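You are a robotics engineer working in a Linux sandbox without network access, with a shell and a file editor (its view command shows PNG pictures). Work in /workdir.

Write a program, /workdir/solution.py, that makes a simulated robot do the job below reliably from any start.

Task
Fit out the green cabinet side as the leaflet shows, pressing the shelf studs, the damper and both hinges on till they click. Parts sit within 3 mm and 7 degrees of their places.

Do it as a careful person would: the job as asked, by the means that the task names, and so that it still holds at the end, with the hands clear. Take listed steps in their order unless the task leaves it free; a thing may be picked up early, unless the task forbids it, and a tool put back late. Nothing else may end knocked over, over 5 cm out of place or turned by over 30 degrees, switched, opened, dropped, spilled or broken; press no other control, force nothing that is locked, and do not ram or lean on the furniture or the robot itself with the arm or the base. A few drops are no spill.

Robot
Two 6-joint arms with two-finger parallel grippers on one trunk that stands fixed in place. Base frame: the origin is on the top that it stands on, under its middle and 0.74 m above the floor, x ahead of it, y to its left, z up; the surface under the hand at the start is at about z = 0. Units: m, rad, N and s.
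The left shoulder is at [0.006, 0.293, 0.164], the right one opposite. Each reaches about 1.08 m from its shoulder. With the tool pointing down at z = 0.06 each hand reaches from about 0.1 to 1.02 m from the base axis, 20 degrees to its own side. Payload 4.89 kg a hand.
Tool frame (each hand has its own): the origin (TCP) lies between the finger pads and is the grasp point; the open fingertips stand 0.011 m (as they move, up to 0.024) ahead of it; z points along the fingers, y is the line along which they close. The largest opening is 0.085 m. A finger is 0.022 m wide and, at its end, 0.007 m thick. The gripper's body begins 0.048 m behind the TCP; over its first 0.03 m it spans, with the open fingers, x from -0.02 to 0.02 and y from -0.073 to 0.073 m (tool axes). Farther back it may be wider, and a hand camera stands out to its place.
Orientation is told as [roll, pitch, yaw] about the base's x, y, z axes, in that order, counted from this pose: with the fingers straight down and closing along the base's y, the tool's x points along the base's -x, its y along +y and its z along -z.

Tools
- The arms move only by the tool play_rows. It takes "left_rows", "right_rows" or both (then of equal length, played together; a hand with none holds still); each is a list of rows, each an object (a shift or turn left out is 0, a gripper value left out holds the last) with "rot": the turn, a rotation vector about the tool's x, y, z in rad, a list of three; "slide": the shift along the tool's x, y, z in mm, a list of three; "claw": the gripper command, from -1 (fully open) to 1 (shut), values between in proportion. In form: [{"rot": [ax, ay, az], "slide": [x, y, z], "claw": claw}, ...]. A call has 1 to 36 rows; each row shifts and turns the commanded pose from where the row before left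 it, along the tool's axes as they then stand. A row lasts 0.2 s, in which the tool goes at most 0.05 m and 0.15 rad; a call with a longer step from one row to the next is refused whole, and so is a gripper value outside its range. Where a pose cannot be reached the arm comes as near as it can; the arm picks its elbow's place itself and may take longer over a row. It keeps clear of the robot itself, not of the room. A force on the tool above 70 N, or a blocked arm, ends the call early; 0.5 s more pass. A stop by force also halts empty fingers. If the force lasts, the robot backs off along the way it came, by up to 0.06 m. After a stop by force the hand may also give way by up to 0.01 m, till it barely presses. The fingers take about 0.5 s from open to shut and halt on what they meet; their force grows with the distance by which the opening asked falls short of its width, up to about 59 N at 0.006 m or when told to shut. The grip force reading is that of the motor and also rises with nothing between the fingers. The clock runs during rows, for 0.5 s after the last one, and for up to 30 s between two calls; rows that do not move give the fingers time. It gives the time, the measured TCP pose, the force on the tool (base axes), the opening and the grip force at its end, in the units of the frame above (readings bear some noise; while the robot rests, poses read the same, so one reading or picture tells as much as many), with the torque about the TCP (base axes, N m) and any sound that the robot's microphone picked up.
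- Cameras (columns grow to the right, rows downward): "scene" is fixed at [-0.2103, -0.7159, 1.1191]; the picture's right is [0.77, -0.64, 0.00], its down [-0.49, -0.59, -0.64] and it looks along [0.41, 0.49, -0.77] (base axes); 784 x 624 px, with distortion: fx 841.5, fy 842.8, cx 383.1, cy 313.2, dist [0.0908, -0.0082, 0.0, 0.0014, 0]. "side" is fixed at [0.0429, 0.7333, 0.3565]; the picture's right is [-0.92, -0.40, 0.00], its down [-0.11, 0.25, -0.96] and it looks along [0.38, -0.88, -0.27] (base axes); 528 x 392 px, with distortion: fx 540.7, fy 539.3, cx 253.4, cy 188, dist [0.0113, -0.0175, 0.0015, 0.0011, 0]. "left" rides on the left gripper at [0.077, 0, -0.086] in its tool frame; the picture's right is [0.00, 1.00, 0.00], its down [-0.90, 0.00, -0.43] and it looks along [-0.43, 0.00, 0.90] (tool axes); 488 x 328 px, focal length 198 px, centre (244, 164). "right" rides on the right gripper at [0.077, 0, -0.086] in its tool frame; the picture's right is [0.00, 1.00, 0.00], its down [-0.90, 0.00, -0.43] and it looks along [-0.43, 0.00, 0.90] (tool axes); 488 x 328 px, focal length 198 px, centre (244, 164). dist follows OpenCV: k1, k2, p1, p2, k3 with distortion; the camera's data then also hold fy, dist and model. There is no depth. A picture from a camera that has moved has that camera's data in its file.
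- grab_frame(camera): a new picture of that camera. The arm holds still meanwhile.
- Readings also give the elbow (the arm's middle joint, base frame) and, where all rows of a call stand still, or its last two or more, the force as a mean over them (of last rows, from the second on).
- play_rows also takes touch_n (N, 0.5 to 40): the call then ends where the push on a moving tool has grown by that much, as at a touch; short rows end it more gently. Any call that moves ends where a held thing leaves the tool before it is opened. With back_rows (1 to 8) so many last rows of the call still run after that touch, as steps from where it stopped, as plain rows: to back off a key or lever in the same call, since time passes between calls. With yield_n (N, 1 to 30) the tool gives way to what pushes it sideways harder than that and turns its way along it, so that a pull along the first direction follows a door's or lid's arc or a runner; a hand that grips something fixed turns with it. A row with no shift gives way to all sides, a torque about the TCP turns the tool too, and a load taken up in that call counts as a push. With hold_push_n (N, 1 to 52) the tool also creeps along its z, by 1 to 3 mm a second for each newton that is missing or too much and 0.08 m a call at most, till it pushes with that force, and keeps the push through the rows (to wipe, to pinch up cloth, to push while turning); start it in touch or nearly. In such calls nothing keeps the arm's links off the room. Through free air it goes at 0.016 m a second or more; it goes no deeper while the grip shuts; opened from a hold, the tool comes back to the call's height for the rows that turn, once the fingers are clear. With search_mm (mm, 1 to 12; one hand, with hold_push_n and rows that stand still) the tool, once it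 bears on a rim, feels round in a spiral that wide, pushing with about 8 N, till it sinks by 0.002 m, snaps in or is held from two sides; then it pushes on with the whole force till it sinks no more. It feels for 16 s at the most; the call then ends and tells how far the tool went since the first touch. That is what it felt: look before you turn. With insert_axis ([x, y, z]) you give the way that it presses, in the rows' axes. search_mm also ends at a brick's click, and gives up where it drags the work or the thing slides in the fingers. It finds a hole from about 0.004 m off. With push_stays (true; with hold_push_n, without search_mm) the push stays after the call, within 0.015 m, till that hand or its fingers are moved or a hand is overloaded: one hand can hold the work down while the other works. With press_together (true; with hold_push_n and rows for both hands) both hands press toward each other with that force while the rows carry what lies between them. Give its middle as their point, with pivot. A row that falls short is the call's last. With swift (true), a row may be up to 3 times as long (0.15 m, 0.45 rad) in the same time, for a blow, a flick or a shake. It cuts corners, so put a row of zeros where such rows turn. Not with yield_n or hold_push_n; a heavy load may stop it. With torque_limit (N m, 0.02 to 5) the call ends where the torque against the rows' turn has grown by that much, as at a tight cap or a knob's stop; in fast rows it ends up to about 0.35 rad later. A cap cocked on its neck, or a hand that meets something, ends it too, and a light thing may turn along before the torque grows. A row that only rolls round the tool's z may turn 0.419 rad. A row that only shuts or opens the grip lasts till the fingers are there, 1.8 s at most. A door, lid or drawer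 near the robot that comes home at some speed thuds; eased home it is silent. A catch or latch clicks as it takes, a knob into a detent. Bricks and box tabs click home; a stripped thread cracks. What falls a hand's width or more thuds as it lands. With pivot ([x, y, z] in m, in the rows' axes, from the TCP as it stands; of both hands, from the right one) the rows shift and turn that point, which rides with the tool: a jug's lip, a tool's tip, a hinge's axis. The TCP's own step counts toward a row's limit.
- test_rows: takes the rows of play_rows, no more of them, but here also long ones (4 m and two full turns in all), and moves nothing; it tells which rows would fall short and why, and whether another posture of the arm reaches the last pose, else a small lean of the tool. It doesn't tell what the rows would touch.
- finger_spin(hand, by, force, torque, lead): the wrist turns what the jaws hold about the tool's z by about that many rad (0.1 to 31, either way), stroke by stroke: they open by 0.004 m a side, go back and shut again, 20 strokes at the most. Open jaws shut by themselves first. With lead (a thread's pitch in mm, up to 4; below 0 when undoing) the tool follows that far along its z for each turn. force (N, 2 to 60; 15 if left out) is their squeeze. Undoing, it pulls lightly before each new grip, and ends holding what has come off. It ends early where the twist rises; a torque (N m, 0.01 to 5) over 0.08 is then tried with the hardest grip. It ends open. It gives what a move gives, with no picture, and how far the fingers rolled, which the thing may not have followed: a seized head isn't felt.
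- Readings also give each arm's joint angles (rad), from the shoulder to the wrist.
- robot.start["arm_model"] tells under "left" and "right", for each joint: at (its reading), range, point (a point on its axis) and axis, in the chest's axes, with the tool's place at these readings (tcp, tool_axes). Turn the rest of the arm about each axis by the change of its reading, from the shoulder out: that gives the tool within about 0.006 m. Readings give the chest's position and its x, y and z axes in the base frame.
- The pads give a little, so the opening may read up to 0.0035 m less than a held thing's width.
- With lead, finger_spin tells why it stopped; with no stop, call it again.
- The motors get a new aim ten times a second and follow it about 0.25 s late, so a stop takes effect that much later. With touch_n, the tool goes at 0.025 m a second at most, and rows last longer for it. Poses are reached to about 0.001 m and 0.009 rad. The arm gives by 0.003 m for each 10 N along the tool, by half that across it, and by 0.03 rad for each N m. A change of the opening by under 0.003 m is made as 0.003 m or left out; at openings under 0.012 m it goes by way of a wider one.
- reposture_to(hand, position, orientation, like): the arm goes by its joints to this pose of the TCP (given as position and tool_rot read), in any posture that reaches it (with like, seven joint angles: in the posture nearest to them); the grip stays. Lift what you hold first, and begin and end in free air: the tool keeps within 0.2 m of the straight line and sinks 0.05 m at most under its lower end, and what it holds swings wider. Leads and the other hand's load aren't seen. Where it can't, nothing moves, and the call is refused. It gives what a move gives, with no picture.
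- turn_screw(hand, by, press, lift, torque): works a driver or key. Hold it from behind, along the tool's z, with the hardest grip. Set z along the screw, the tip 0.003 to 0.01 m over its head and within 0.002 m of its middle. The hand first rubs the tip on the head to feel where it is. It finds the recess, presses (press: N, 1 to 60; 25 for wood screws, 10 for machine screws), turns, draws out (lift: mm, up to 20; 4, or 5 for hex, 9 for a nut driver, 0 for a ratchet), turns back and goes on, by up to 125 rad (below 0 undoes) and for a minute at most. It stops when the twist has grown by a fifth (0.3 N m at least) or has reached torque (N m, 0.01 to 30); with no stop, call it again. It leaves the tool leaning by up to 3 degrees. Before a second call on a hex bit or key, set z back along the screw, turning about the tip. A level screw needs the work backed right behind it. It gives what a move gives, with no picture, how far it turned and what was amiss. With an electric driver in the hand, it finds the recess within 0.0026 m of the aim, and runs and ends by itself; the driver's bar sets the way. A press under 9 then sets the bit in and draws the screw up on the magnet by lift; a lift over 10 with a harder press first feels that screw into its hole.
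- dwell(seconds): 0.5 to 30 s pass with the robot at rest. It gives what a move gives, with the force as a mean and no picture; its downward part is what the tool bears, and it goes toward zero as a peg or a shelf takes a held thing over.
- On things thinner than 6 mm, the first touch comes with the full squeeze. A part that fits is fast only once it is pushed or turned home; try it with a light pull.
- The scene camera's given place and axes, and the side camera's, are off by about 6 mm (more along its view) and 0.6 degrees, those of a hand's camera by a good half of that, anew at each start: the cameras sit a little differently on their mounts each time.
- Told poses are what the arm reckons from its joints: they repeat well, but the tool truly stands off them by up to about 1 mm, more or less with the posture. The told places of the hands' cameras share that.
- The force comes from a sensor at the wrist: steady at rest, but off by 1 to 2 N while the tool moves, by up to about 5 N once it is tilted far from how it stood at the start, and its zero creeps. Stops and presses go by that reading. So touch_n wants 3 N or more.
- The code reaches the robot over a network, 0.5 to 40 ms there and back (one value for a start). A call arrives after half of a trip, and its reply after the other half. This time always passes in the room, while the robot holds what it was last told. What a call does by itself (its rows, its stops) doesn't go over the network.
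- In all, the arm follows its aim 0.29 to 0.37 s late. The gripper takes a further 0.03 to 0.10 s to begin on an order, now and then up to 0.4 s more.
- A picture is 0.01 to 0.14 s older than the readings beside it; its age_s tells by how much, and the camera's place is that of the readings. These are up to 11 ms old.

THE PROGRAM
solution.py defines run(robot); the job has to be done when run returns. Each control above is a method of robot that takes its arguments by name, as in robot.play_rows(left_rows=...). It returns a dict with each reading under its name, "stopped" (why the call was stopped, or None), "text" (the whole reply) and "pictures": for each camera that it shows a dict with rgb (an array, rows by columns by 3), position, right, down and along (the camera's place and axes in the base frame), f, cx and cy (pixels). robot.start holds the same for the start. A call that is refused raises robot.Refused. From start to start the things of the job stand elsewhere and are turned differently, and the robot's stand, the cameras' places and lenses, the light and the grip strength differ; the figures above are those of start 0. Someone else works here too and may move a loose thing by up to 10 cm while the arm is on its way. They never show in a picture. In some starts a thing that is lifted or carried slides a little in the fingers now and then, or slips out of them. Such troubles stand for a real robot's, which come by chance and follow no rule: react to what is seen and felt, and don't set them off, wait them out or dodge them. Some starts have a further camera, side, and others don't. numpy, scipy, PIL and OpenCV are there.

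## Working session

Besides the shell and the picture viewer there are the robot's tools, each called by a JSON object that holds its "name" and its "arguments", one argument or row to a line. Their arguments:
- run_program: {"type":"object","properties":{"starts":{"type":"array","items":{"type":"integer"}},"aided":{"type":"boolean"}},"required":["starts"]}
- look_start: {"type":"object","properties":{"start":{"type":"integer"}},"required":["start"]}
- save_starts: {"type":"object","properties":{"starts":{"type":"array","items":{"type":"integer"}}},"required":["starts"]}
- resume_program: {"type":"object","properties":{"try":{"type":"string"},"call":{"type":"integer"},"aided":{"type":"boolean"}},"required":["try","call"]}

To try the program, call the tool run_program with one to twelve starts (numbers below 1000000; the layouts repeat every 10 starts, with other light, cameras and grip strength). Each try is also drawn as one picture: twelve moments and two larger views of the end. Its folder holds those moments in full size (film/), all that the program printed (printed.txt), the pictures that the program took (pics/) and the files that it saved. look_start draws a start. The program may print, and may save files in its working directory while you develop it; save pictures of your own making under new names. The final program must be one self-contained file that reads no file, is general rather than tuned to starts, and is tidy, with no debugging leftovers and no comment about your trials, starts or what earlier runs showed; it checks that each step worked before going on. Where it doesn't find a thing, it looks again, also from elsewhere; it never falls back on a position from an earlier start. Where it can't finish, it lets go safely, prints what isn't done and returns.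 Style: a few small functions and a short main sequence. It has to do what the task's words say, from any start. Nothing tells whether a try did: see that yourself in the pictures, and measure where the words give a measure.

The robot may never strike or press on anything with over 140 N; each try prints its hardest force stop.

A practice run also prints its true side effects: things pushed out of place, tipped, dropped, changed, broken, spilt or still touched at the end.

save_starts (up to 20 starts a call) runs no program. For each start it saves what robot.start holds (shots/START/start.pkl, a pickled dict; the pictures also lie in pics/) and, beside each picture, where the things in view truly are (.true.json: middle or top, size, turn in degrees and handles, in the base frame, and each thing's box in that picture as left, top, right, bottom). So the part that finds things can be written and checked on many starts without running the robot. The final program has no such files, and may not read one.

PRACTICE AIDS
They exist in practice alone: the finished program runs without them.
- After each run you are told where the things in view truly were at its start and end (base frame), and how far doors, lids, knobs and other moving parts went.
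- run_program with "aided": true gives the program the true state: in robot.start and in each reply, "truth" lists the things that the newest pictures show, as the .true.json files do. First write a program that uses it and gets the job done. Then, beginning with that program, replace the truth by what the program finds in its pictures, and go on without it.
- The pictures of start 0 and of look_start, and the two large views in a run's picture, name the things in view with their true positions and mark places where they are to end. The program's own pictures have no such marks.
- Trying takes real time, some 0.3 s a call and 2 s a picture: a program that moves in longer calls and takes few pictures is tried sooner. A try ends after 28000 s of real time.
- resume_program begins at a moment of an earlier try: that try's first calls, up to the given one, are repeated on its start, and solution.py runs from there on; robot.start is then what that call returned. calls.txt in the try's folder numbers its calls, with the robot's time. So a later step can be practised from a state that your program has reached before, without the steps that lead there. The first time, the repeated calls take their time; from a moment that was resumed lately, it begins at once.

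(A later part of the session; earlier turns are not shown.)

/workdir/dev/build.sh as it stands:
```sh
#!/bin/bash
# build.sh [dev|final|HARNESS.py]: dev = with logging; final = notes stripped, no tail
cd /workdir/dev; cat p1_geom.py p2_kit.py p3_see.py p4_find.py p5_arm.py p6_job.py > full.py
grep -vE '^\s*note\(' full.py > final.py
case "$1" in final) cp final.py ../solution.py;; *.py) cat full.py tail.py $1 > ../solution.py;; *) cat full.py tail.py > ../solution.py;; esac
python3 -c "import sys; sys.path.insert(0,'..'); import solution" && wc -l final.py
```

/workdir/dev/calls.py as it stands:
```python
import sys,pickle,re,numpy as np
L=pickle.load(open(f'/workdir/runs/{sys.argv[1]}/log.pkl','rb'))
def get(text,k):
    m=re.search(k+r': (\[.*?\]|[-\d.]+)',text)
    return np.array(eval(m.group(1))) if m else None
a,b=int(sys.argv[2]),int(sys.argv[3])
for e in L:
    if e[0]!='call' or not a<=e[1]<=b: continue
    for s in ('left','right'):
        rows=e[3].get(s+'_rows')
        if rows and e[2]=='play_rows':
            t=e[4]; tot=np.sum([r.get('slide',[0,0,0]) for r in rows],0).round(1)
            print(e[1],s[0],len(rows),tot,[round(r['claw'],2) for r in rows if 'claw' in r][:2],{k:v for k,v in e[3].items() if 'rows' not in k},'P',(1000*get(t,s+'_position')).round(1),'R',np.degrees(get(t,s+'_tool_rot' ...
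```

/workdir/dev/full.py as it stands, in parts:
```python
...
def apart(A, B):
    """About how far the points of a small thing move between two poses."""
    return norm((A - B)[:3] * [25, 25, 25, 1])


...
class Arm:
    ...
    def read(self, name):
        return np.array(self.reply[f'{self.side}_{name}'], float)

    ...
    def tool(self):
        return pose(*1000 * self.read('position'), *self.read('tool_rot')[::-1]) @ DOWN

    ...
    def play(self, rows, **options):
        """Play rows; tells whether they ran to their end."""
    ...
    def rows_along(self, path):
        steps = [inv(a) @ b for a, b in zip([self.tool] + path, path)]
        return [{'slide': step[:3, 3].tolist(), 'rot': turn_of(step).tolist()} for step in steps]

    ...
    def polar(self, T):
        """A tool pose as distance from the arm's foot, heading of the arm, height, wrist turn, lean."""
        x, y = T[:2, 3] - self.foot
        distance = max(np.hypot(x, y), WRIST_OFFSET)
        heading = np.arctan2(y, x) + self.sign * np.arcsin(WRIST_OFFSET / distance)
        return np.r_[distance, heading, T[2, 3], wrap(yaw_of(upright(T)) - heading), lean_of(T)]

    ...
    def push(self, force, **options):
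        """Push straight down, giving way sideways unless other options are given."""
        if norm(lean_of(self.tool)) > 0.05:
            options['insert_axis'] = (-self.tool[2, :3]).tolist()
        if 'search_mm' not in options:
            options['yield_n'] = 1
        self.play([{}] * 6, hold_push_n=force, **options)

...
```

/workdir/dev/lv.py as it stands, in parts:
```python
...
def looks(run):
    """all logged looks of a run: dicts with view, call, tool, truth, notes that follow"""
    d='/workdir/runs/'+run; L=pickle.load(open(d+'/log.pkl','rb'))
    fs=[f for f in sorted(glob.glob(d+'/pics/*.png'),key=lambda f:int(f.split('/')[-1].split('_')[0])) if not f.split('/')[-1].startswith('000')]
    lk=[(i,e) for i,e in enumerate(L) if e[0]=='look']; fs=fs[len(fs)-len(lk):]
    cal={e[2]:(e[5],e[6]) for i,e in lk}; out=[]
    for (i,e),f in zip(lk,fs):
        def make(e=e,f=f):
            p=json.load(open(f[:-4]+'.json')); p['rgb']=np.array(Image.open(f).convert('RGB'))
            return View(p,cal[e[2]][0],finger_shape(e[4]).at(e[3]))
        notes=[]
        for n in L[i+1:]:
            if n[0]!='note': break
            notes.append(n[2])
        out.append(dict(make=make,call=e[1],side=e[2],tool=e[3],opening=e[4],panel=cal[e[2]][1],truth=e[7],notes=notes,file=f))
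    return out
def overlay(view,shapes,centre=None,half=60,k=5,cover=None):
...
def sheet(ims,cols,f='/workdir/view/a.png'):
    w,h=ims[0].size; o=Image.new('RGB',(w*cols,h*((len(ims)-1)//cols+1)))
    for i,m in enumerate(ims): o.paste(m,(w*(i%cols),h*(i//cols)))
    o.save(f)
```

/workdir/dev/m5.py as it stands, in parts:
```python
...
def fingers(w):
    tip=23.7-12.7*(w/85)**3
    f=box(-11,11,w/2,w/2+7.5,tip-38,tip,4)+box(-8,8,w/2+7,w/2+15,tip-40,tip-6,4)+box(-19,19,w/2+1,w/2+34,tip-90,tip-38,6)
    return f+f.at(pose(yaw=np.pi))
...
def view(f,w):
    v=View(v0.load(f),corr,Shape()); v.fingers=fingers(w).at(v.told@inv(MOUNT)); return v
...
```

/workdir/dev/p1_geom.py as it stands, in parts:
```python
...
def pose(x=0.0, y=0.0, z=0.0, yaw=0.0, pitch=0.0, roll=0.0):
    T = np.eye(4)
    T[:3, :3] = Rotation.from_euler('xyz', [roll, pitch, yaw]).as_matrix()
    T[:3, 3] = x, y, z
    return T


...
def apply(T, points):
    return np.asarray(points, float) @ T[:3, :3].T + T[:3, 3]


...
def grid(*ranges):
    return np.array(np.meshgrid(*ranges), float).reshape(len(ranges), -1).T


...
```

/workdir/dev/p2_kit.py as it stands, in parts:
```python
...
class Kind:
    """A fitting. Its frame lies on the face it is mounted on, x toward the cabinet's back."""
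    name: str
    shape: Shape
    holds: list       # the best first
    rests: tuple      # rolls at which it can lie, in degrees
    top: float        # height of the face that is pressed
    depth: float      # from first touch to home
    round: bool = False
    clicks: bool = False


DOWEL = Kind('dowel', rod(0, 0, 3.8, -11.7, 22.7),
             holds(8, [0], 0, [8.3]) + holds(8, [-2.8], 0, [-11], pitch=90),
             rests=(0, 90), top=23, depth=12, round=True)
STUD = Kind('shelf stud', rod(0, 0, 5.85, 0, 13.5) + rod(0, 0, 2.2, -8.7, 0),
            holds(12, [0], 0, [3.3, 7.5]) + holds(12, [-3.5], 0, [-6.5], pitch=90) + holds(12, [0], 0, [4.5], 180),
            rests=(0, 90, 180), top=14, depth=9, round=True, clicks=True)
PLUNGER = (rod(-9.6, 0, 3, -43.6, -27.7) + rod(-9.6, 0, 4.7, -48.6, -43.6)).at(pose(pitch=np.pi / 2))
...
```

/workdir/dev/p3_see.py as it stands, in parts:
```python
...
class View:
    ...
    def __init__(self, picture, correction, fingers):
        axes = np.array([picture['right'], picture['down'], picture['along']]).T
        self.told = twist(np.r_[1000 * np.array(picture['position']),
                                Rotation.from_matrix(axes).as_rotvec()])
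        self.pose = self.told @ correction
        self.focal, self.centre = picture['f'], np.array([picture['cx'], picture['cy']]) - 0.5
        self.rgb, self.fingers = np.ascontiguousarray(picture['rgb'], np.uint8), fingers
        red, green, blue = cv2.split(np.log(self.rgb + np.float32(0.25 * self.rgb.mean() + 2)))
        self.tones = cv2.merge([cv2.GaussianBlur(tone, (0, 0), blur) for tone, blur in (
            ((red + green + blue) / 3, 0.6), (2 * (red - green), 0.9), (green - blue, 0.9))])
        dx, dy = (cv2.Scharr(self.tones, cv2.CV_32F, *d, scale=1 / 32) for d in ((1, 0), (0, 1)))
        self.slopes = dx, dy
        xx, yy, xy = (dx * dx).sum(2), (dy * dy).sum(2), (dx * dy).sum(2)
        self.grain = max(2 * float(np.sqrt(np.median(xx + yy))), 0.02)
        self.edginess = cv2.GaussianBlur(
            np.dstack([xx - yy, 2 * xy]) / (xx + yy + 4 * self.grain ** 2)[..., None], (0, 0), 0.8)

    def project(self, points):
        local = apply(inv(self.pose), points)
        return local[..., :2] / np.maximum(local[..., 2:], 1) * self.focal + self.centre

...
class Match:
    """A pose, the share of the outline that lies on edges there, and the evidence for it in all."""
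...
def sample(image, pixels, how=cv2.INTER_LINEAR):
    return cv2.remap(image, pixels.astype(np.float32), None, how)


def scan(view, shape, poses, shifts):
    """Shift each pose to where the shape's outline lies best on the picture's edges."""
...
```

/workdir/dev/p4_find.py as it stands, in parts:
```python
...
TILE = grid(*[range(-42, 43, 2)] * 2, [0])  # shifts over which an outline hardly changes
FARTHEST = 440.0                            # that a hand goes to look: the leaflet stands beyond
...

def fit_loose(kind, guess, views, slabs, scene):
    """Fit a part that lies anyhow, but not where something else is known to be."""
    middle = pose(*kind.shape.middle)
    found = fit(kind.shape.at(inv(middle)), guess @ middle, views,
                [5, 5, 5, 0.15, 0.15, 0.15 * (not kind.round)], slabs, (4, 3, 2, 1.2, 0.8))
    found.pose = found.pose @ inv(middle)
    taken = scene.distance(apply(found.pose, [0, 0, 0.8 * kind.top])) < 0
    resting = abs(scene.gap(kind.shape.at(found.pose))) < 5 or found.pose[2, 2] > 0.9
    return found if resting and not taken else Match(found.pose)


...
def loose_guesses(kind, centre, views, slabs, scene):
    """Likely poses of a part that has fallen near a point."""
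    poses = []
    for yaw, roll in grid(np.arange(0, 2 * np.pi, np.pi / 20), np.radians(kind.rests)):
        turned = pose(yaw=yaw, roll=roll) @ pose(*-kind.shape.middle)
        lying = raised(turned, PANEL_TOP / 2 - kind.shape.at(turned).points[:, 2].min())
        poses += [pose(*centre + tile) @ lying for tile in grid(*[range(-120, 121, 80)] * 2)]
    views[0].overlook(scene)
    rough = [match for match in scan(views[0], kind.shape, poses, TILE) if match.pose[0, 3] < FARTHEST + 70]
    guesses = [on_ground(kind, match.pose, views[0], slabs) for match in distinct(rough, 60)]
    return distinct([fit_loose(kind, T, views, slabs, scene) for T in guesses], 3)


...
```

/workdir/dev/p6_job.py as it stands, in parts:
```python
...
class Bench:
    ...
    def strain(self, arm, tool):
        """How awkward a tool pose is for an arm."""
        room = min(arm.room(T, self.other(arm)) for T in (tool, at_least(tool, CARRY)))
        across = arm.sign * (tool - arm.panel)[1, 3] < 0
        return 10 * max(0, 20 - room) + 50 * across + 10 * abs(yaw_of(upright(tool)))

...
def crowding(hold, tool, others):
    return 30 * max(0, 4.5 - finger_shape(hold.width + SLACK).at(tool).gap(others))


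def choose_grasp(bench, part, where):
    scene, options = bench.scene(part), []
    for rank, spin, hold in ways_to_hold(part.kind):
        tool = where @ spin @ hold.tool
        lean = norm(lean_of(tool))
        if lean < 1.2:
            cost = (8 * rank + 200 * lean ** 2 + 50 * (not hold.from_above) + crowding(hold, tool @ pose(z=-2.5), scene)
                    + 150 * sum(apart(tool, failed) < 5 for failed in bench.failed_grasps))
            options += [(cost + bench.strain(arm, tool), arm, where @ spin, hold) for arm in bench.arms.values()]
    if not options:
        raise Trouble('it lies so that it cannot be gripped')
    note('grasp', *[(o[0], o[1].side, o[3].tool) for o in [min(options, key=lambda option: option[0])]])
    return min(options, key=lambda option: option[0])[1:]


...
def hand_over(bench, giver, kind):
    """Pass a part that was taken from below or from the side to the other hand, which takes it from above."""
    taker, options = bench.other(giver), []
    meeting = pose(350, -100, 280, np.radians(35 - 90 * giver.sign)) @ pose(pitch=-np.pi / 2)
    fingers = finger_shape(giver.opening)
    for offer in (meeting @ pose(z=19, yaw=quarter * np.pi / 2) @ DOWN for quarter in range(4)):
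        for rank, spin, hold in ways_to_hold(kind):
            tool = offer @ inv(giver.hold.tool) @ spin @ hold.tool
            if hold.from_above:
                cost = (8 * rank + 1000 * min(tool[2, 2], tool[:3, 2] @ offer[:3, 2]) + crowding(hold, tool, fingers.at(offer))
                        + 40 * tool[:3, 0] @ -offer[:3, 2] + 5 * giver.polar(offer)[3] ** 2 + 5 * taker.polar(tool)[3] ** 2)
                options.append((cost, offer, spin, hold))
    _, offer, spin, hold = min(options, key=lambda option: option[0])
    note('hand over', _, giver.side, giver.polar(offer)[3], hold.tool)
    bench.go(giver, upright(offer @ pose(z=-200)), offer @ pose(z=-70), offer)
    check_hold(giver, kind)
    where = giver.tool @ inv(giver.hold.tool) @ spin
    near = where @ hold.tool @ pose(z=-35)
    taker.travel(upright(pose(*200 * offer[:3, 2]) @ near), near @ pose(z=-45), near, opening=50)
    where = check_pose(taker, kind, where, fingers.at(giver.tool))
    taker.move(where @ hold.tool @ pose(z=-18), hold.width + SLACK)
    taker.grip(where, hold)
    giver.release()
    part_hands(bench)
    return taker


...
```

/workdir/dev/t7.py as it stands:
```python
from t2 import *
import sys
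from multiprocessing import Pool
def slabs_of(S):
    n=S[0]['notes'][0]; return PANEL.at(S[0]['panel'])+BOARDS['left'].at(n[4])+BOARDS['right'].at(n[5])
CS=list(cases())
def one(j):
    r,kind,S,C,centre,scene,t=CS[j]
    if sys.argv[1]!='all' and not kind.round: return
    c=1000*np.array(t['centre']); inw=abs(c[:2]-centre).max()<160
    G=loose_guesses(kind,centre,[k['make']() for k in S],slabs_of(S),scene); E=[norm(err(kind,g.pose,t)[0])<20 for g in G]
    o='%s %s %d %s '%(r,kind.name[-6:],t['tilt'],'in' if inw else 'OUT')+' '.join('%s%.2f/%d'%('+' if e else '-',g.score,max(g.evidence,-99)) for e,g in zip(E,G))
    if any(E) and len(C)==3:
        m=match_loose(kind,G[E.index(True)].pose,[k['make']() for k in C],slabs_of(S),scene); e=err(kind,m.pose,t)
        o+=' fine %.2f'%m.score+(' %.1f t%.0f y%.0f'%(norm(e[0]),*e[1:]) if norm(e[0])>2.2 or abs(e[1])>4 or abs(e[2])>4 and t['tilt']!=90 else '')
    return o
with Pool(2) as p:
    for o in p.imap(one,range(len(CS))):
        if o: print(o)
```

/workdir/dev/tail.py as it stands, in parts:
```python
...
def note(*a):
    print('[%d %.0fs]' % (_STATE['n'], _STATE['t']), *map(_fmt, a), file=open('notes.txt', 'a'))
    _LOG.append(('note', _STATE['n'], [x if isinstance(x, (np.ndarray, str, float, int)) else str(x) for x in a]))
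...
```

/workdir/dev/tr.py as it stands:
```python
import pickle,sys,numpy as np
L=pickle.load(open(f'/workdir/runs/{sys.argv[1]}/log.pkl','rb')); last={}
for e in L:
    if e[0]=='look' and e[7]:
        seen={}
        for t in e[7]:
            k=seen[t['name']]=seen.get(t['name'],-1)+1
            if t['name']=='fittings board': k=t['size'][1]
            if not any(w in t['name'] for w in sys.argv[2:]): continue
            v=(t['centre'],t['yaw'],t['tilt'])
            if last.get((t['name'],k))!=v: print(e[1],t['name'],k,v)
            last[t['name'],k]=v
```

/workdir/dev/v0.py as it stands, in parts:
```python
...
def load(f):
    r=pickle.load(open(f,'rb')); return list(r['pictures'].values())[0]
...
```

```bash
cd /workdir/dev; python3 - <<'E'
s=open('p2_kit.py').read()
s=s.replace("    clicks: bool = False\n","    clicks: bool = False\n    yellow: float = -1.0   # how much yellower than the rest of a picture it is at least\n")
s=s.replace("depth=12, round=True)","depth=12, round=True, yellow=0.04)").replace("depth=9, round=True, clicks=True)","depth=9, round=True, clicks=True, yellow=0.25)")
open('p2_kit.py','w').write(s)
s=open('p3_see.py').read()
s=s.replace("        self.slopes = dx, dy\n","        self.slopes = dx, dy\n        self.yellow = self.tones[..., 2] - np.median(self.tones[..., 2])\n")
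open('p3_see.py','w').write(s)
s=open('p4_find.py').read()
s=s.replace('''def fit_loose(''','''def has_colour(kind, T, view):
    return sample(view.yellow, view.project(apply(T, [[kind.shape.middle]]))).item() > kind.yellow


def fit_loose(''')
s=s.replace("return found if resting and not taken else Match(found.pose)","return found if resting and not taken and has_colour(kind, found.pose, views[0]) else Match(found.pose)")
s=s.replace('''    rough = [match for match in scan(views[0], kind.shape, poses, TILE) if match.pose[0, 3] < FARTHEST + 70]
''','''    rough = [match for match in scan(views[0], kind.shape, poses, TILE)
             if match.pose[0, 3] < FARTHEST + 70 and has_colour(kind, match.pose, views[0])]
''')
s=s.replace('''        poses += [pose(*centre + tile) @ lying for tile in grid(*[range(-120, 121, 80)] * 2)]
''','''        if not (kind.round and yaw and abs(turned[2, 2]) > 0.9):
            poses += [pose(*centre + tile) @ lying for tile in grid(*[range(-120, 121, 80)] * 2)]
''')
open('p4_find.py','w').write(s)
s=open('p6_job.py').read()
s=s.replace('''            options += [(cost + bench.strain(arm, tool), arm, where @ spin, hold) for arm in bench.arms.values()]
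''','''            options += [(cost + bench.strain(arm, tool) + wrung(arm, hold.tool), arm, where @ spin, hold)
                        for arm in bench.arms.values()]
''')
s=s.replace('''def choose_grasp(''','''def wrung(arm, tool):
    """Held level, the left wrist ends before its camera is on top, the right one before it is below."""
    return 500 * (arm.sign * tool[2, 0] > 0.5)


def choose_grasp(''')
s=s.replace('''                cost = (8 * rank + 1000 * min(tool[2, 2], tool[:3, 2] @ offer[:3, 2]) + crowding(hold, tool, fingers.at(offer))
                        + 40 * tool[:3, 0] @ -offer[:3, 2] + 5 * giver.polar(offer)[3] ** 2 + 5 * taker.polar(tool)[3] ** 2)
''','''                cost = (8 * rank + 1000 * min(tool[2, 2], tool[:3, 2] @ offer[:3, 2])
                        + crowding(hold, tool, fingers.at(offer)) - 40 * tool[:3, 0] @ offer[:3, 2]
                        + sum(wrung(arm, T) + 5 * arm.polar(T)[3] ** 2 for arm, T in ((giver, offer), (taker, tool))))
''')
open('p6_job.py','w').write(s)
E
cat > x3.py <<'E'

# harness: opens the fingers once during the carry of some parts
_rng = None
_dropped = set()
_mount, _follow = mount, Arm.follow
_cur = {}
def mount(bench, part):
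    global _rng
    if _rng is None:
        _rng = np.random.default_rng(int(bench.busy.robot.start['pictures']['left']['rgb'].sum()))
        _cur['plan'] = set(_rng.choice(9, 3, replace=False))
    i = [p is part for p in bench.parts].index(True)
    _cur['drop'] = i in _cur['plan'] and i not in _dropped; _cur['i'] = i
    _mount(bench, part)
def _f(self, path, opening=None):
    if self.hold and _cur.get('drop') and self.tool[2, 3] > 90:
        _cur['drop'] = False; _dropped.add(_cur['i'])
        rows = self.rows_along(path) + [{}, {}]
        at = _rng.integers(0, len(path) - 1)
        rows[at]['claw'] = 1 - (self.hold.width + 4) / 42.5; rows[at + 3]['claw'] = 1
        note('DROP'); self.play(rows + [{}, {}]); return
    _follow(self, path, opening)
Arm.follow = _f
E
./build.sh x3.py; time OMP_NUM_THREADS=1 python3 t7.py all
```

```text
1055 final.py
40 damper 90 in +0.67/118 +0.69/93 -0.59/77 fine 0.65
40  plate 0 in +0.73/220 +0.61/159 +0.40/63 fine 0.79
40  plate 180 in +0.70/262 +0.57/177 +0.47/90 fine 0.77
40 hinge 7 in +0.76/345 +0.44/109 -0.44/85 fine 0.74
40 hinge 7 in +0.75/336 -0.50/115 +0.42/97 fine 0.69
42 damper 90 in +0.74/160 +0.72/108 +0.53/93 fine 0.71
42  plate 0 in +0.77/241 +0.67/187 +0.43/84 fine 0.81
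42  plate 0 OUT -0.15/-27 -0.14/-28 -0.19/-34
42 hinge 35 in +0.71/319 -0.35/26 +0.33/22 fine 0.75
42 hinge 0 in +0.78/369 +0.32/12 +0.30/-1 fine 0.76
43 damper 0 in +0.76/158 +0.60/117 +0.54/113 fine 0.74
43  plate 21 in +0.76/241 +0.65/184 +0.43/73 fine 0.76
43  plate 180 in +0.70/256 +0.58/178 +0.56/130 fine 0.69
43 hinge 179 in +0.81/405 +0.55/182 +0.46/119 fine 0.78
43 hinge 7 in +0.79/376 +0.46/125 -0.44/97 fine 0.78
44 damper 90 in +0.63/109 +0.69/105 +0.55/102 fine 0.62
44  plate 0 in +0.82/202 +0.60/121 +0.46/87 fine 0.82
44  plate 166 OUT +0.36/25 +0.35/24 -0.33/7 fine 0.73
46 dowel 90 in +0.83/57 +0.83/57 -0.52/25 fine 0.76
46 dowel 90 in +0.69/41 +0.69/41 -0.50/20 fine 0.65
46 f stud 90 in +0.74/46 +0.69/29 +0.52/24 fine 0.75
46 f stud 0 in +0.83/39 +0.51/24 +0.48/17 fine 0.82
46 damper 90 in +0.68/168 +0.64/104 +0.54/84 fine 0.65
46  plate 180 in +0.68/247 +0.55/151 +0.58/128
46  plate 180 OUT -0.74/216 -0.58/138 -0.41/69
46 hinge 180 in +0.72/320 -0.43/94 -0.42/93 fine 0.68
46 hinge 0 in +0.71/309 +0.41/86 -0.41/73 fine 0.65
47 damper 0 in +0.54/79 -0.33/3 -0.32/1 fine 0.57
47  plate 10 in +0.72/217 +0.65/184 +0.44/62 fine 0.73
47  plate 163 in +0.60/186 +0.52/137 +0.44/58 fine 0.57
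47 hinge 0 in +0.69/264 +0.26/-25 -0.12/-27 fine 0.59
47 hinge 0 in +0.64/256 -0.31/4 -0.28/-12 fine 0.61
48 damper 90 in +0.79/231 +0.73/154 +0.44/47 fine 0.76
48  plate 12 in +0.75/228 +0.65/178 +0.48/106 fine 0.78
48  plate 15 in +0.69/194 +0.52/110 +0.30/-1
48 hinge 19 in +0.54/186 -0.45/103 -0.35/35 fine 0.72
48 hinge 0 in +0.80/378 +0.33/21 +0.29/-6 fine 0.78
49 dowel 0 in +0.65/28 -0.49/18 -0.48/18 fine 0.75 2.3 t3 y0
49 dowel 90 in +0.71/47 +0.71/47 -0.64/39 fine 0.78
49 f stud 0 in +0.70/29 +0.49/24 +0.42/15 fine 0.84 0.5 t6 y-0
49 f stud 90 in +0.70/53 +0.55/30 +0.54/24 fine 0.68
49 damper 0 in +0.69/130 -0.58/81 -0.42/50 fine 0.69
49  plate 0 in +0.82/246 +0.66/165 +0.40/60 fine 0.77
49  plate 0 in +0.75/229 +0.63/165 +0.35/28 fine 0.75
49 hinge 7 in +0.74/338 +0.42/99 -0.43/88 fine 0.74
49 hinge 0 in +0.84/369 -0.43/47 +0.34/23 fine 0.76
real	3m35.922s
user	6m54.318s
sys	0m6.431s
```

{"name": "run_program", "arguments": {
  "starts": [50,51,52,53,54,55,57,59],
  "aided": true
}}

```text
start 50: the program ran to its end; ended at 655 s after 378 calls; force stops 0; side effects: none; picture: runs/016_start50/film.png
truly, at the start (base frame, m): hinge plate middle [0.357, 0.182, 0.018], turned -62.0 degrees; beech dowel middle [0.431, 0.203, 0.022], turned -62.0 degrees; hinge plate middle [0.344, -0.398, 0.018], turned -84.0 degrees; beech dowel middle [0.417, -0.373, 0.022], turned -84.0 degrees; cabinet hinge middle [0.345, 0.266, 0.03], turned -62.0 degrees; shelf stud middle [0.411, 0.24, 0.019], turned -62.0 degrees; cabinet hinge middle [0.382, -0.474, 0.03], turned -84.0 degrees; shelf stud middle [0.421, -0.415, 0.019], turned -84.0 degrees; door damper middle [0.466, -0.388, 0.02], turned -84.0 degrees; leaflet middle [0.659, -0.049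, 0.133], turned -92.0 degrees; screw box middle [0.68, -0.64, 0.024], turned -73.0 degrees; fittings board middle [0.41, -0.425, 0.018], turned -84.0 degrees; fittings board middle [0.369, 0.227, 0.018], turned -62.0 degrees
truly, at the end (base frame, m): hinge plate middle [0.288, 0.025, 0.02], turned -90.0 degrees; beech dowel middle [0.408, 0.067, 0.024], turned -60.0 degrees; hinge plate middle [0.288, -0.185, 0.02], turned -90.0 degrees; beech dowel middle [0.407, -0.229, 0.024], turned -144.0 degrees; cabinet hinge middle [0.265, 0.025, 0.026], turned -90.0 degrees; shelf stud middle [0.295, -0.028, 0.021], turned -60.0 degrees; cabinet hinge middle [0.265, -0.185, 0.026], turned -91.0 degrees; shelf stud middle [0.407, -0.028, 0.021], turned 169.0 degrees; door damper middle [0.278, -0.11, 0.022], turned -90.0 degrees; fittings board middle [0.411, -0.423, 0.018], turned -84.0 degrees; screw box middle [0.68, -0.64, 0.024], turned -73.0 degrees
mount the dowel from the right board - it slipped out of the fingers
mount the dowel from the right board - it was not under the fingertips
mount the shelf stud from the right board - it slipped out of the fingers
mount the hinge plate from the right board - it slipped out of the fingers
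All parts are mounted.
real 475 cpu 36

start 51: the program ran to its end; ended at 303 s after 180 calls; force stops 1, the hardest at 73 N; side effects: none; picture: runs/016_start51/film.png
truly, at the start (base frame, m): hinge plate middle [0.225, 0.229, 0.018], turned -83.0 degrees; beech dowel middle [0.301, 0.223, 0.022], turned -83.0 degrees; hinge plate middle [0.174, -0.339, 0.018], turned -86.0 degrees; beech dowel middle [0.248, -0.318, 0.022], turned -86.0 degrees; cabinet hinge middle [0.243, 0.312, 0.03], turned -83.0 degrees; shelf stud middle [0.296, 0.264, 0.019], turned -83.0 degrees; cabinet hinge middle [0.209, -0.417, 0.03], turned -86.0 degrees; shelf stud middle [0.251, -0.36, 0.019], turned -86.0 degrees; door damper middle [0.297, -0.335, 0.02], turned -86.0 degrees; leaflet middle [0.628, -0.017, 0.133], turned -84.0 degrees; screw box middle [0.68, -0.64, 0.024], turned -73.0 degrees
truly, at the end (base frame, m): hinge plate middle [0.225, 0.23, 0.018], turned -83.0 degrees; beech dowel middle [0.407, 0.068, 0.024], turned -90.0 degrees; hinge plate middle [0.174, -0.339, 0.018], turned -86.0 degrees; beech dowel middle [0.352, -0.297, 0.004], turned -166.0 degrees; cabinet hinge middle [0.243, 0.313, 0.03], turned -83.0 degrees; cabinet hinge middle [0.208, -0.417, 0.03], turned -86.0 degrees; shelf stud middle [0.25, -0.36, 0.019], turned -86.0 degrees; door damper middle [0.296, -0.334, 0.02], turned -86.0 degrees; fittings board middle [0.239, -0.369, 0.018], turned -86.0 degrees; screw box middle [0.68, -0.64, 0.024], turned -73.0 degrees
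mount the dowel from the right board - it slipped out of the fingers
mount the dowel from the right board - something was in the way of the fingers
mount the dowel from the right board - something was in the way of the fingers
mount the dowel from the right board - something was in the way of the fingers
mount the dowel from the right board - the right arm was stopped in row 2 (right hand): the force on the tool passed its limit at 73 N (the readings are from after the stop); the commanded pose is now the measured one
mount the dowel from the right board - the left arm was stopped in row 2 (left hand): the held thing left the tool; the commanded pose is now the measured one
mount the dowel from the right board - something was in the way of the fingers
Not mounted: the dowel from the right board, the shelf stud from the right board, the shelf stud from the left board, the damper from the right board, the hinge plate from the right board, the hinge plate from the left board, the hinge from the left board, the hinge from the right board
real 219 cpu 29

start 52: the program ran to its end; ended at 660 s after 361 calls; force stops 0; side effects: none; picture: runs/016_start52/film.png
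truly, at the start (base frame, m): hinge plate middle [0.169, 0.192, 0.018], turned -91.0 degrees; beech dowel middle [0.243, 0.175, 0.022], turned -91.0 degrees; hinge plate middle [0.261, -0.388, 0.018], turned -87.0 degrees; beech dowel middle [0.336, -0.369, 0.022], turned -87.0 degrees; cabinet hinge middle [0.2, 0.272, 0.03], turned -91.0 degrees; shelf stud middle [0.244, 0.217, 0.019], turned -91.0 degrees; cabinet hinge middle [0.294, -0.467, 0.03], turned -87.0 degrees; shelf stud middle [0.338, -0.41, 0.019], turned -87.0 degrees; door damper middle [0.384, -0.386, 0.02], turned -87.0 degrees; leaflet middle [0.63, -0.115, 0.133], turned -80.0 degrees; fittings board middle [0.326, -0.419, 0.018], turned -87.0 degrees; screw box middle [0.68, -0.64, 0.024], turned -73.0 degrees
truly, at the end (base frame, m): hinge plate middle [0.288, 0.025, 0.02], turned -90.0 degrees; beech dowel middle [0.408, 0.067, 0.024], turned -90.0 degrees; hinge plate middle [0.288, -0.185, 0.02], turned -90.0 degrees; beech dowel middle [0.407, -0.228, 0.024], turned -59.0 degrees; cabinet hinge middle [0.265, 0.025, 0.026], turned -90.0 degrees; shelf stud middle [0.295, -0.028, 0.021], turned -90.0 degrees; cabinet hinge middle [0.265, -0.185, 0.026], turned -90.0 degrees; shelf stud middle [0.407, -0.028, 0.021], turned -93.0 degrees; door damper middle [0.278, -0.11, 0.022], turned -90.0 degrees; fittings board middle [0.326, -0.419, 0.018], turned -87.0 degrees; screw box middle [0.68, -0.64, 0.024], turned -73.0 degrees
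mount the shelf stud from the right board - it slipped out of the fingers
mount the hinge plate from the right board - it slipped out of the fingers
mount the hinge from the right board - it slipped out of the fingers
All parts are mounted.
real 503 cpu 83

start 53: the program ran to its end; ended at 588 s after 332 calls; force stops 0; side effects: none; picture: runs/016_start53/film.png
truly, at the start (base frame, m): hinge plate middle [0.169, 0.199, 0.018], turned -85.0 degrees; beech dowel middle [0.245, 0.189, 0.022], turned -85.0 degrees; hinge plate middle [0.278, -0.332, 0.018], turned -87.0 degrees; beech dowel middle [0.352, -0.312, 0.022], turned -87.0 degrees; cabinet hinge middle [0.191, 0.281, 0.03], turned -85.0 degrees; shelf stud middle [0.242, 0.231, 0.019], turned -85.0 degrees; cabinet hinge middle [0.311, -0.41, 0.03], turned -87.0 degrees; shelf stud middle [0.354, -0.354, 0.019], turned -87.0 degrees; door damper middle [0.4, -0.329, 0.02], turned -87.0 degrees; fittings board middle [0.342, -0.362, 0.018], turned -87.0 degrees; leaflet middle [0.652, -0.17, 0.133], turned -99.0 degrees; screw box middle [0.68, -0.64, 0.024], turned -73.0 degrees
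truly, at the end (base frame, m): hinge plate middle [0.288, 0.025, 0.02], turned -90.0 degrees; beech dowel middle [0.407, 0.068, 0.023], turned -90.0 degrees; hinge plate middle [0.288, -0.185, 0.02], turned -90.0 degrees; beech dowel middle [0.407, -0.228, 0.024], turned -61.0 degrees; cabinet hinge middle [0.265, 0.025, 0.026], turned -90.0 degrees; shelf stud middle [0.295, -0.028, 0.021], turned -155.0 degrees; cabinet hinge middle [0.265, -0.185, 0.026], turned -90.0 degrees; shelf stud middle [0.407, -0.028, 0.021], turned -120.0 degrees; door damper middle [0.279, -0.11, 0.022], turned -90.0 degrees; fittings board middle [0.342, -0.362, 0.018], turned -87.0 degrees; screw box middle [0.68, -0.64, 0.024], turned -73.0 degrees
mount the shelf stud from the left board - it slipped out of the fingers
mount the hinge plate from the right board - it slipped out of the fingers
mount the hinge plate from the left board - it slipped out of the fingers
All parts are mounted.
real 441 cpu 46

start 54: the program ran to its end; ended at 687 s after 394 calls; force stops 0; side effects: none; picture: runs/016_start54/film.png
truly, at the start (base frame, m): hinge plate middle [0.36, 0.228, 0.018], turned -61.0 degrees; beech dowel middle [0.434, 0.25, 0.022], turned -61.0 degrees; hinge plate middle [0.267, -0.366, 0.018], turned -74.0 degrees; beech dowel middle [0.334, -0.33, 0.022], turned -74.0 degrees; cabinet hinge middle [0.347, 0.312, 0.03], turned -61.0 degrees; shelf stud middle [0.413, 0.287, 0.019], turned -61.0 degrees; cabinet hinge middle [0.317, -0.435, 0.03], turned -74.0 degrees; shelf stud middle [0.346, -0.37, 0.019], turned -74.0 degrees; door damper middle [0.386, -0.336, 0.02], turned -74.0 degrees; leaflet middle [0.633, -0.017, 0.133], turned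 -81.0 degrees; screw box middle [0.68, -0.64, 0.024], turned -73.0 degrees; fittings board middle [0.372, 0.273, 0.018], turned -61.0 degrees; fittings board middle [0.337, -0.381, 0.018], turned -74.0 degrees
truly, at the end (base frame, m): hinge plate middle [0.288, 0.025, 0.02], turned -90.0 degrees; beech dowel middle [0.408, 0.069, 0.024], turned -131.0 degrees; hinge plate middle [0.288, -0.185, 0.02], turned -90.0 degrees; beech dowel middle [0.407, -0.228, 0.024], turned -60.0 degrees; cabinet hinge middle [0.265, 0.025, 0.026], turned -90.0 degrees; shelf stud middle [0.295, -0.028, 0.021], turned -60.0 degrees; cabinet hinge middle [0.265, -0.185, 0.026], turned -90.0 degrees; shelf stud middle [0.407, -0.028, 0.021], turned -120.0 degrees; door damper middle [0.278, -0.11, 0.022], turned -90.0 degrees; fittings board middle [0.336, -0.381, 0.018], turned -74.0 degrees; screw box middle [0.68, -0.64, 0.024], turned -73.0 degrees; fittings board middle [0.372, 0.273, 0.018], turned -61.0 degrees
mount the dowel from the left board - it slipped out of the fingers
mount the damper from the right board - it slipped out of the fingers
mount the damper from the right board - something was in the way of the fingers
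mount the hinge plate from the right board - it slipped out of the fingers
mount the hinge plate from the left board - it slipped out of the fingers
mount the hinge from the left board - it slipped out of the fingers
All parts are mounted.
real 555 cpu 106

start 55: the program ran to its end; ended at 705 s after 374 calls; force stops 0; side effects: none; picture: runs/016_start55/film.png
truly, at the start (base frame, m): hinge plate middle [0.146, 0.149, 0.018], turned -57.0 degrees; beech dowel middle [0.218, 0.176, 0.022], turned -57.0 degrees; hinge plate middle [0.262, -0.423, 0.018], turned -73.0 degrees; beech dowel middle [0.329, -0.386, 0.022], turned -73.0 degrees; cabinet hinge middle [0.128, 0.232, 0.03], turned -57.0 degrees; shelf stud middle [0.196, 0.212, 0.019], turned -57.0 degrees; cabinet hinge middle [0.313, -0.492, 0.03], turned -73.0 degrees; shelf stud middle [0.341, -0.427, 0.019], turned -73.0 degrees; door damper middle [0.38, -0.392, 0.02], turned -73.0 degrees; leaflet middle [0.644, -0.059, 0.133], turned -86.0 degrees
truly, at the end (base frame, m): hinge plate middle [0.288, 0.025, 0.02], turned -90.0 degrees; beech dowel middle [0.407, 0.068, 0.024], turned -60.0 degrees; hinge plate middle [0.288, -0.185, 0.02], turned -90.0 degrees; beech dowel middle [0.408, -0.228, 0.024], turned -60.0 degrees; cabinet hinge middle [0.265, 0.025, 0.026], turned -90.0 degrees; shelf stud middle [0.295, -0.028, 0.021], turned 54.0 degrees; cabinet hinge middle [0.265, -0.185, 0.026], turned -90.0 degrees; shelf stud middle [0.407, -0.028, 0.021], turned -121.0 degrees; door damper middle [0.279, -0.11, 0.022], turned -90.0 degrees; fittings board middle [0.332, -0.438, 0.018], turned -73.0 degrees; screw box middle [0.68, -0.64, 0.024], turned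 -73.0 degrees
mount the shelf stud from the left board - it slipped out of the fingers
mount the hinge plate from the right board - it slipped out of the fingers
mount the hinge from the left board - it slipped out of the fingers
All parts are mounted.
real 556 cpu 112

start 57: the program ran to its end; ended at 643 s after 389 calls; force stops 0; side effects: none; picture: runs/016_start57/film.png
truly, at the start (base frame, m): hinge plate middle [0.181, 0.226, 0.018], turned -107.0 degrees; beech dowel middle [0.248, 0.189, 0.022], turned -107.0 degrees; hinge plate middle [0.265, -0.356, 0.018], turned -92.0 degrees; beech dowel middle [0.34, -0.342, 0.022], turned -92.0 degrees; cabinet hinge middle [0.232, 0.294, 0.03], turned -107.0 degrees; shelf stud middle [0.26, 0.229, 0.019], turned -107.0 degrees; cabinet hinge middle [0.292, -0.437, 0.03], turned -92.0 degrees; shelf stud middle [0.339, -0.384, 0.019], turned -92.0 degrees; door damper middle [0.387, -0.364, 0.02], turned -92.0 degrees; leaflet middle [0.636, -0.125, 0.133], turned -95.0 degrees; screw box middle [0.68, -0.64, 0.024], turned -73.0 degrees; fittings board middle [0.327, -0.392, 0.018], turned -92.0 degrees
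truly, at the end (base frame, m): hinge plate middle [0.288, 0.025, 0.02], turned -90.0 degrees; beech dowel middle [0.408, 0.067, 0.024], turned -105.0 degrees; hinge plate middle [0.288, -0.185, 0.02], turned -90.0 degrees; beech dowel middle [0.407, -0.228, 0.024], turned -60.0 degrees; cabinet hinge middle [0.265, 0.025, 0.026], turned -90.0 degrees; shelf stud middle [0.295, -0.028, 0.021], turned -91.0 degrees; cabinet hinge middle [0.265, -0.185, 0.026], turned -90.0 degrees; shelf stud middle [0.407, -0.028, 0.021], turned -35.0 degrees; door damper middle [0.278, -0.11, 0.022], turned -90.0 degrees; fittings board middle [0.327, -0.392, 0.018], turned -92.0 degrees; screw box middle [0.68, -0.64, 0.024], turned -73.0 degrees
mount the shelf stud from the right board - it slipped out of the fingers
mount the shelf stud from the left board - it slipped out of the fingers
mount the damper from the right board - it slipped out of the fingers
mount the damper from the right board - it did not go home
All parts are mounted.
real 478 cpu 55

start 59: the program ran to its end; ended at 558 s after 324 calls; force stops 0; side effects: none; picture: runs/016_start59/film.png
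truly, at the start (base frame, m): hinge plate middle [0.368, 0.245, 0.018], turned -110.0 degrees; beech dowel middle [0.433, 0.204, 0.022], turned -110.0 degrees; hinge plate middle [0.259, -0.38, 0.018], turned -65.0 degrees; beech dowel middle [0.321, -0.334, 0.022], turned -66.0 degrees; cabinet hinge middle [0.423, 0.31, 0.03], turned -110.0 degrees; shelf stud middle [0.447, 0.244, 0.019], turned -110.0 degrees; cabinet hinge middle [0.319, -0.44, 0.03], turned -65.0 degrees; shelf stud middle [0.338, -0.372, 0.019], turned -66.0 degrees; door damper middle [0.372, -0.332, 0.02], turned -65.0 degrees; leaflet middle [0.643, -0.19, 0.133], turned -93.0 degrees; fittings board middle [0.41, 0.266, 0.018], turned -110.0 degrees; screw box middle [0.68, -0.64, 0.024], turned -73.0 degrees; fittings board middle [0.33, -0.385, 0.018], turned -66.0 degrees
truly, at the end (base frame, m): hinge plate middle [0.288, 0.025, 0.02], turned -90.0 degrees; beech dowel middle [0.407, 0.068, 0.023], turned -105.0 degrees; hinge plate middle [0.288, -0.185, 0.02], turned -90.0 degrees; beech dowel middle [0.407, -0.228, 0.024], turned -60.0 degrees; cabinet hinge middle [0.265, 0.025, 0.026], turned -90.0 degrees; shelf stud middle [0.295, -0.028, 0.021], turned -105.0 degrees; cabinet hinge middle [0.265, -0.185, 0.026], turned -90.0 degrees; shelf stud middle [0.407, -0.028, 0.021], turned -120.0 degrees; door damper middle [0.279, -0.11, 0.022], turned -90.0 degrees; fittings board middle [0.33, -0.385, 0.018], turned -66.0 degrees; screw box middle [0.68, -0.64, 0.024], turned -73.0 degrees
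mount the damper from the right board - it slipped out of the fingers
mount the hinge plate from the left board - it slipped out of the fingers
mount the hinge from the left board - it slipped out of the fingers
All parts are mounted.
real 446 cpu 80
```

```bash
cd /workdir; grep -vE " (guess|press|seat|cal|board) " runs/016_start51/notes.txt | cut -c1-170 | sed -n 5,60p; python3 dev/tr.py 016_start51 dowel
```

```text
[56 96s] grasp (54.55 left [0.0, 0.0, 32.0] r[0.0, 180.0, 0.0])
[63 111s] DROP
[64 114s] TROUBLE it slipped out of the fingers
[78 136s] found [352.9, -301.5, 4.4] r[20.4, -114.5, -126.4] 0.76 76.42
[78 136s] grasp (328.78 right [20.9, 0.0, -11.0] r[-0.0, -90.0, -0.0])
[80 140s] check [-0.0, 0.0, 0.1] r[-0.1, 0.0, -0.0] 0.66
[82 143s] TROUBLE something was in the way of the fingers
[94 156s] found [349.8, -291.0, 4.5] r[91.7, 9.4, 14.4] 0.75 70.56
[94 156s] grasp (451.34 right [20.9, 0.0, -11.0] r[-0.0, -90.0, -0.0])
[96 161s] check [-0.2, 0.3, 0.3] r[-0.0, -0.0, 0.0] 0.68
[103 168s] TROUBLE something was in the way of the fingers
[115 182s] found [352.8, -301.4, 4.2] r[25.1, -123.6, -122.5] 0.74 70.17
[115 182s] grasp (339.38 right [20.9, 0.0, -11.0] r[-0.0, -90.0, -0.0])
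[117 186s] check [0.0, -0.2, -0.0] r[-0.0, -0.0, -0.0] 0.80
[119 188s] TROUBLE something was in the way of the fingers
[131 202s] found [350.0, -290.7, 4.3] r[87.9, 6.7, 15.7] 0.74 69.88
[131 202s] grasp (484.96 right [20.9, 0.0, -11.0] r[-0.0, -90.0, -0.0])
[133 206s] check [-0.0, 0.0, -0.0] r[0.0, -0.0, -0.0] 0.65
[137 211s] TROUBLE the right arm was stopped in row 2 (right hand): the force on the tool passed its limit at 73 N (the readings are from after the stop); the commanded p
[149 224s] found [349.9, -290.8, 4.7] r[-7.2, 116.5, -115.8] 0.75 72.10
[149 224s] grasp (505.71 left [20.9, 0.0, -11.0] r[127.3, -0.0, -127.3])
[152 238s] check [-0.2, -0.5, -0.2] r[0.0, -0.0, 0.0] 0.57
[157 246s] TROUBLE the left arm was stopped in row 2 (left hand): the held thing left the tool; the commanded pose is now the measured one
[171 270s] found [350.0, -291.1, 5.0] r[93.0, 10.6, 14.1] 0.73 69.37
[171 270s] grasp (502.81 left [20.9, 0.0, -11.0] r[127.3, -0.0, -127.3])
[174 285s] check [-0.3, -0.4, -0.4] r[0.0, 0.0, 0.0] 0.53
[176 288s] TROUBLE something was in the way of the fingers
5 beech dowel 0 ([0.301, 0.223, 0.022], -83.0, 0)
5 beech dowel 1 ([0.248, -0.318, 0.022], -86.0, 0)
56 beech dowel 0 ([0.407, 0.068, 0.024], -90.0, 1)
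70 beech dowel 1 ([0.352, -0.297, 0.004], -166.0, 90)
```

```bash
cd /workdir; grep -hE "hand over" runs/016*/notes.txt | cut -c1-100;  for s in 50 54 57; do echo == $s; grep -vE " (guess) " runs/016_start$s/notes.txt | grep -B11 -E "TROUBLE (it was not under|something|it did not)" | cut -c1-170; done
```

```text
[134 202s] hand over -1029.62 right -1.44 [0.0, 0.0, 32.0] r[0.0, 180.0, 0.0]
[187 312s] hand over -975.53 left -0.13 [0.0, 0.0, 31.2] r[0.0, 180.0, 0.0]
[286 494s] hand over -973.62 right -1.44 [-8.0, 0.0, 28.9] r[-180.0, 0.0, 0.0]
[238 410s] hand over -974.33 right 0.14 [-8.0, 0.0, 28.9] r[-180.0, 0.0, 0.0]
[135 219s] hand over -994.69 left -0.13 [0.0, 0.0, 31.2] r[0.0, 180.0, 0.0]
[206 352s] hand over -973.76 left -0.13 [-8.0, 0.0, 28.9] r[0.0, 180.0, 0.0]
[256 450s] hand over -973.76 left -0.13 [-8.0, 0.0, 28.9] r[-180.0, 0.0, 0.0]
[60 95s] hand over -1028.69 left -0.13 [0.0, 0.0, 32.0] r[0.0, 180.0, 0.0]
[338 584s] hand over -989.61 left -0.13 [-17.0, 0.0, 30.8] r[-180.0, 0.0, 0.0]
[134 214s] hand over -975.92 right -1.44 [0.0, 0.0, 31.2] r[0.0, 180.0, 0.0]
[115 188s] hand over -981.69 right -1.44 [0.0, 0.0, 31.2] r[0.0, 180.0, 0.0]
[236 376s] hand over -898.17 right -3.01 [12.0, 0.0, 27.4] r[-180.0, 0.0, 0.0]
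[155 257s] hand over -869.51 right -3.01 [12.0, 0.0, 27.4] r[-180.0, 0.0, 0.0]
== 50
[68 116s] TROUBLE it slipped out of the fingers
[70 118s] ===== the dowel from the right board loose
[80 127s] found [418.8, -373.2, 15.1] r[0.1, -6.4, 44.4] 0.69 44.38
[80 127s] grasp (7.69 right [0.0, 0.0, 32.0] r[0.0, 180.0, 0.0])
[82 130s] check [0.1, 0.0, 0.0] r[-0.0, 0.0, -0.0] 0.49
[92 144s] touch [0.2, -0.4, 10.5]
[95 150s] pushed [3.0, -0.2, 9.1] [1.9, -0.3, 21.7]
[102 159s] touch [0.2, 0.2, 9.6]
[105 165s] pushed [1.6, 0.1, 9.2] [1.4, 0.2, 22.4]
[108 169s] touch [0.4, -0.1, 9.3]
[111 175s] pushed [2.0, 0.3, 8.5] [2.6, 0.4, 23.2]
[116 182s] TROUBLE it was not under the fingertips
== 54
[158 263s] press 25 [0.0, 0.4, -0.3] [0.0, 3.5, 25.6] None
[161 265s] seated [-0.4, 0.1, -0.4] r[-0.2, -0.4, -0.0] 0.91
[161 265s] ===== the damper from the right board waiting
[161 265s] grasp (2.78 right [0.0, 0.0, 27.4] r[0.0, 180.0, 0.0])
[164 273s] seat [-0.3, 0.2, 0.0] r[0.0, 0.0, -0.0] 0.83 [-0.1, -0.0, 0.0] r[0.0, 0.0, -0.0] 0.79
[168 279s] DROP
[169 283s] TROUBLE it slipped out of the fingers
[171 285s] ===== the damper from the right board loose
[181 303s] found [356.1, -254.6, 8.9] r[-9.4, -1.1, -0.3] 0.47 45.36
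[181 303s] grasp (232.15 right [0.0, 0.0, 31.6] r[0.0, 180.0, 0.0])
[183 307s] check [-0.2, 0.1, -0.1] r[0.0, -0.0, -0.0] 0.49
[186 311s] TROUBLE something was in the way of the fingers
== 57
[238 382s] held [-1.8, 7.1, -0.8] r[0.0, -0.0, 4.2] 0.49 0.42 [-29.3, 19.4, 8.3] r[-0.0, 127.3, -127.3]
[240 388s] check [-0.1, 1.6, 0.1] r[-0.1, 0.0, 0.1] 0.73
[250 409s] held [-4.9, -0.1, -3.7] r[0.0, 1.1, -0.0] 0.74 0.55 [11.7, 0.0, 26.7] r[-180.0, 0.0, 0.0]
[256 417s] touch [0.2, 0.2, 5.9]
[259 422s] pushed [1.6, 0.2, 4.9] [-1.0, -0.6, 24.7]
[265 430s] press 16 [-0.7, 0.3, 10.0] [-1.0, 1.9, 17.1] None
[266 432s] press 25 [-0.7, 0.3, 10.0] [-2.6, -0.3, 26.2] None
[267 434s] press 34 [-0.6, 0.3, 10.0] [-1.9, -0.3, 32.8] None
[268 436s] press 43 [-0.7, 0.3, 10.0] [-1.1, 0.1, 41.4] None
[269 438s] press 50 [-0.7, 0.4, 9.9] [-0.5, 0.3, 50.5] None
[270 439s] press 52 [-0.7, 0.4, 9.9] [-0.8, 0.9, 52.9] None
[271 441s] TROUBLE it did not go home
```

```bash
cd /workdir/dev; cat > st.py <<'E'
import sys,pickle,glob,numpy as np
from full import *
S={}
for d in sorted(sum((glob.glob('/workdir/runs/'+p) for p in sys.argv[1:]),[])):
    L=pickle.load(open(d+'/log.pkl','rb')); name=''
    for e in L:
        if e[0]=='call' and 'search_mm' in e[3]: print(d[-11:],e[1],name,'|',e[4].split('chest axes')[1].split('\n',1)[-1][:260].replace('\n',' '))
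        if e[0]!='note': continue
        n=e[2]
        if n[0]=='=====': name=n[1].split(' from')[0][4:]
        if n[0] in('touch','pushed'): S.setdefault((n[0],name),[]).append(n[1][2,3])
        if n[0]=='seated': S.setdefault(('seated score',name),[]).append(n[2]); S.setdefault(('seated apart',name),[]).append(apart(n[1],np.eye(4)))
        if n[0]=='seat': S.setdefault(('seat score',name),[]).append(n[4]); S.setdefault(('seat board',''),[]).append(n[2])
        if n[0] in('check','found'): S.setdefault((n[0],''),[]).append(n[2])
        if n[0]=='board': S.setdefault((n[0],''),[]).append(n[3])
for k in sorted(S): print(*k,len(S[k]),np.percentile(S[k],[0,10,50,90,100]).round(2).tolist())
E
python3 st.py '015*' '016*'; cat > t5.py <<'E'
from lv import *
ims=[]
for run,calls in (('016_start51',(76,80)),('016_start54',(179,183))):
  for k in looks(run):
    if k['call'] in calls: ims.append(overlay(k['make'](),[],None,k=2).resize((732,492)))
sheet(ims,2)
E
python3 t5.py; python3 calls.py 016_start51 134 138 | cut -c1-200
```

```text
016_start50 202 shelf stud | stopped in row 6 (right hand): it sank and bears again, or is held from two sides; the commanded pose is now the measured one
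board  33 [0.27, 0.61, 0.73, 0.81, 0.87]
check  54 [0.19, 0.46, 0.63, 0.8, 0.87]
found  52 [0.09, 0.33, 0.69, 0.81, 0.84]
pushed damper 15 [0.18, 0.25, 0.86, 3.0, 4.86]
pushed dowel 33 [-1.05, -0.7, 2.12, 5.76, 9.15]
pushed hinge 28 [-0.56, 0.37, 0.91, 1.5, 5.3]
pushed hinge plate 28 [-3.48, -1.44, -0.7, 0.32, 3.29]
pushed shelf stud 28 [-0.64, -0.16, 0.69, 1.54, 2.0]
seat board  130 [0.56, 0.64, 0.73, 0.79, 0.84]
seat score damper 14 [0.61, 0.65, 0.74, 0.81, 0.85]
seat score dowel 32 [0.39, 0.44, 0.61, 0.73, 0.78]
seat score hinge 28 [0.51, 0.57, 0.69, 0.77, 0.78]
seat score hinge plate 28 [0.62, 0.66, 0.76, 0.84, 0.87]
seat score shelf stud 28 [0.5, 0.72, 0.78, 0.82, 0.85]
seated apart damper 14 [0.5, 0.54, 0.74, 0.94, 1.37]
seated apart dowel 30 [0.19, 0.31, 0.56, 1.36, 1.81]
seated apart hinge 28 [0.26, 0.35, 0.87, 1.36, 1.71]
seated apart hinge plate 28 [0.15, 0.39, 0.68, 0.95, 1.05]
seated apart shelf stud 28 [0.22, 0.26, 0.47, 0.67, 0.86]
seated score damper 14 [0.6, 0.67, 0.72, 0.77, 0.82]
seated score dowel 30 [0.59, 0.66, 0.77, 0.84, 0.85]
seated score hinge 28 [0.6, 0.63, 0.74, 0.81, 0.83]
seated score hinge plate 28 [0.61, 0.65, 0.78, 0.85, 0.86]
seated score shelf stud 28 [0.74, 0.86, 0.9, 0.92, 0.93]
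touch damper 15 [0.28, 0.43, 1.06, 4.16, 5.86]
touch dowel 33 [4.77, 6.47, 8.66, 9.74, 10.45]
touch hinge 28 [0.57, 0.68, 1.28, 2.73, 6.0]
touch hinge plate 28 [-0.76, -0.54, 0.38, 7.53, 8.72]
touch shelf stud 28 [-0.44, 0.21, 0.91, 6.65, 8.4]
134 r 3 [-0.2  0.2 17.9] [0.6] {} P [ 357.4 -275.9   48.7] R [  8.6   1.9 104.1] F [ 4.6  4.2 20.2] M [ 0.21 -0.32  0.06] w 18.0 2.3 
135 r 2 [-0.1  3.4  7.1] [] {} P [ 356.9 -275.9   48.7] R [  8.4   2.1 104. ] F [10.1  6.8 34. ] M [ 0.35 -0.52  0.  ] w 18.5 5.0 
136 r 2 [-0.   2.9  7. ] [] {} P [ 357.4 -276.    48.3] R [  8.5   1.7 104.2] F [18.7 10.1 50. ] M [ 0.6  -0.73 -0.15] w 19.5 8.6 
137 r 2 [-0.2  3.4  6.7] [] {} P [ 356.8 -275.8   48.4] R [  8.2   1.7 104.2] F [0.  1.2 6.2] M [-0.04 -0.05  0.  ] w 20.0 0.0 stops so far: 1, the hardest at 73 N|stopped in row 2 (right hand): the f
138 l 2 [0. 0. 0.] [] {} P [341.5 610.9 301.1] R [-0.1  0.  57.1] F [ 0.1  0.  -0.6] M [0.01 0.   0.01] w 0.0 34.9 stops so far: 1, the hardest at 73 N
```

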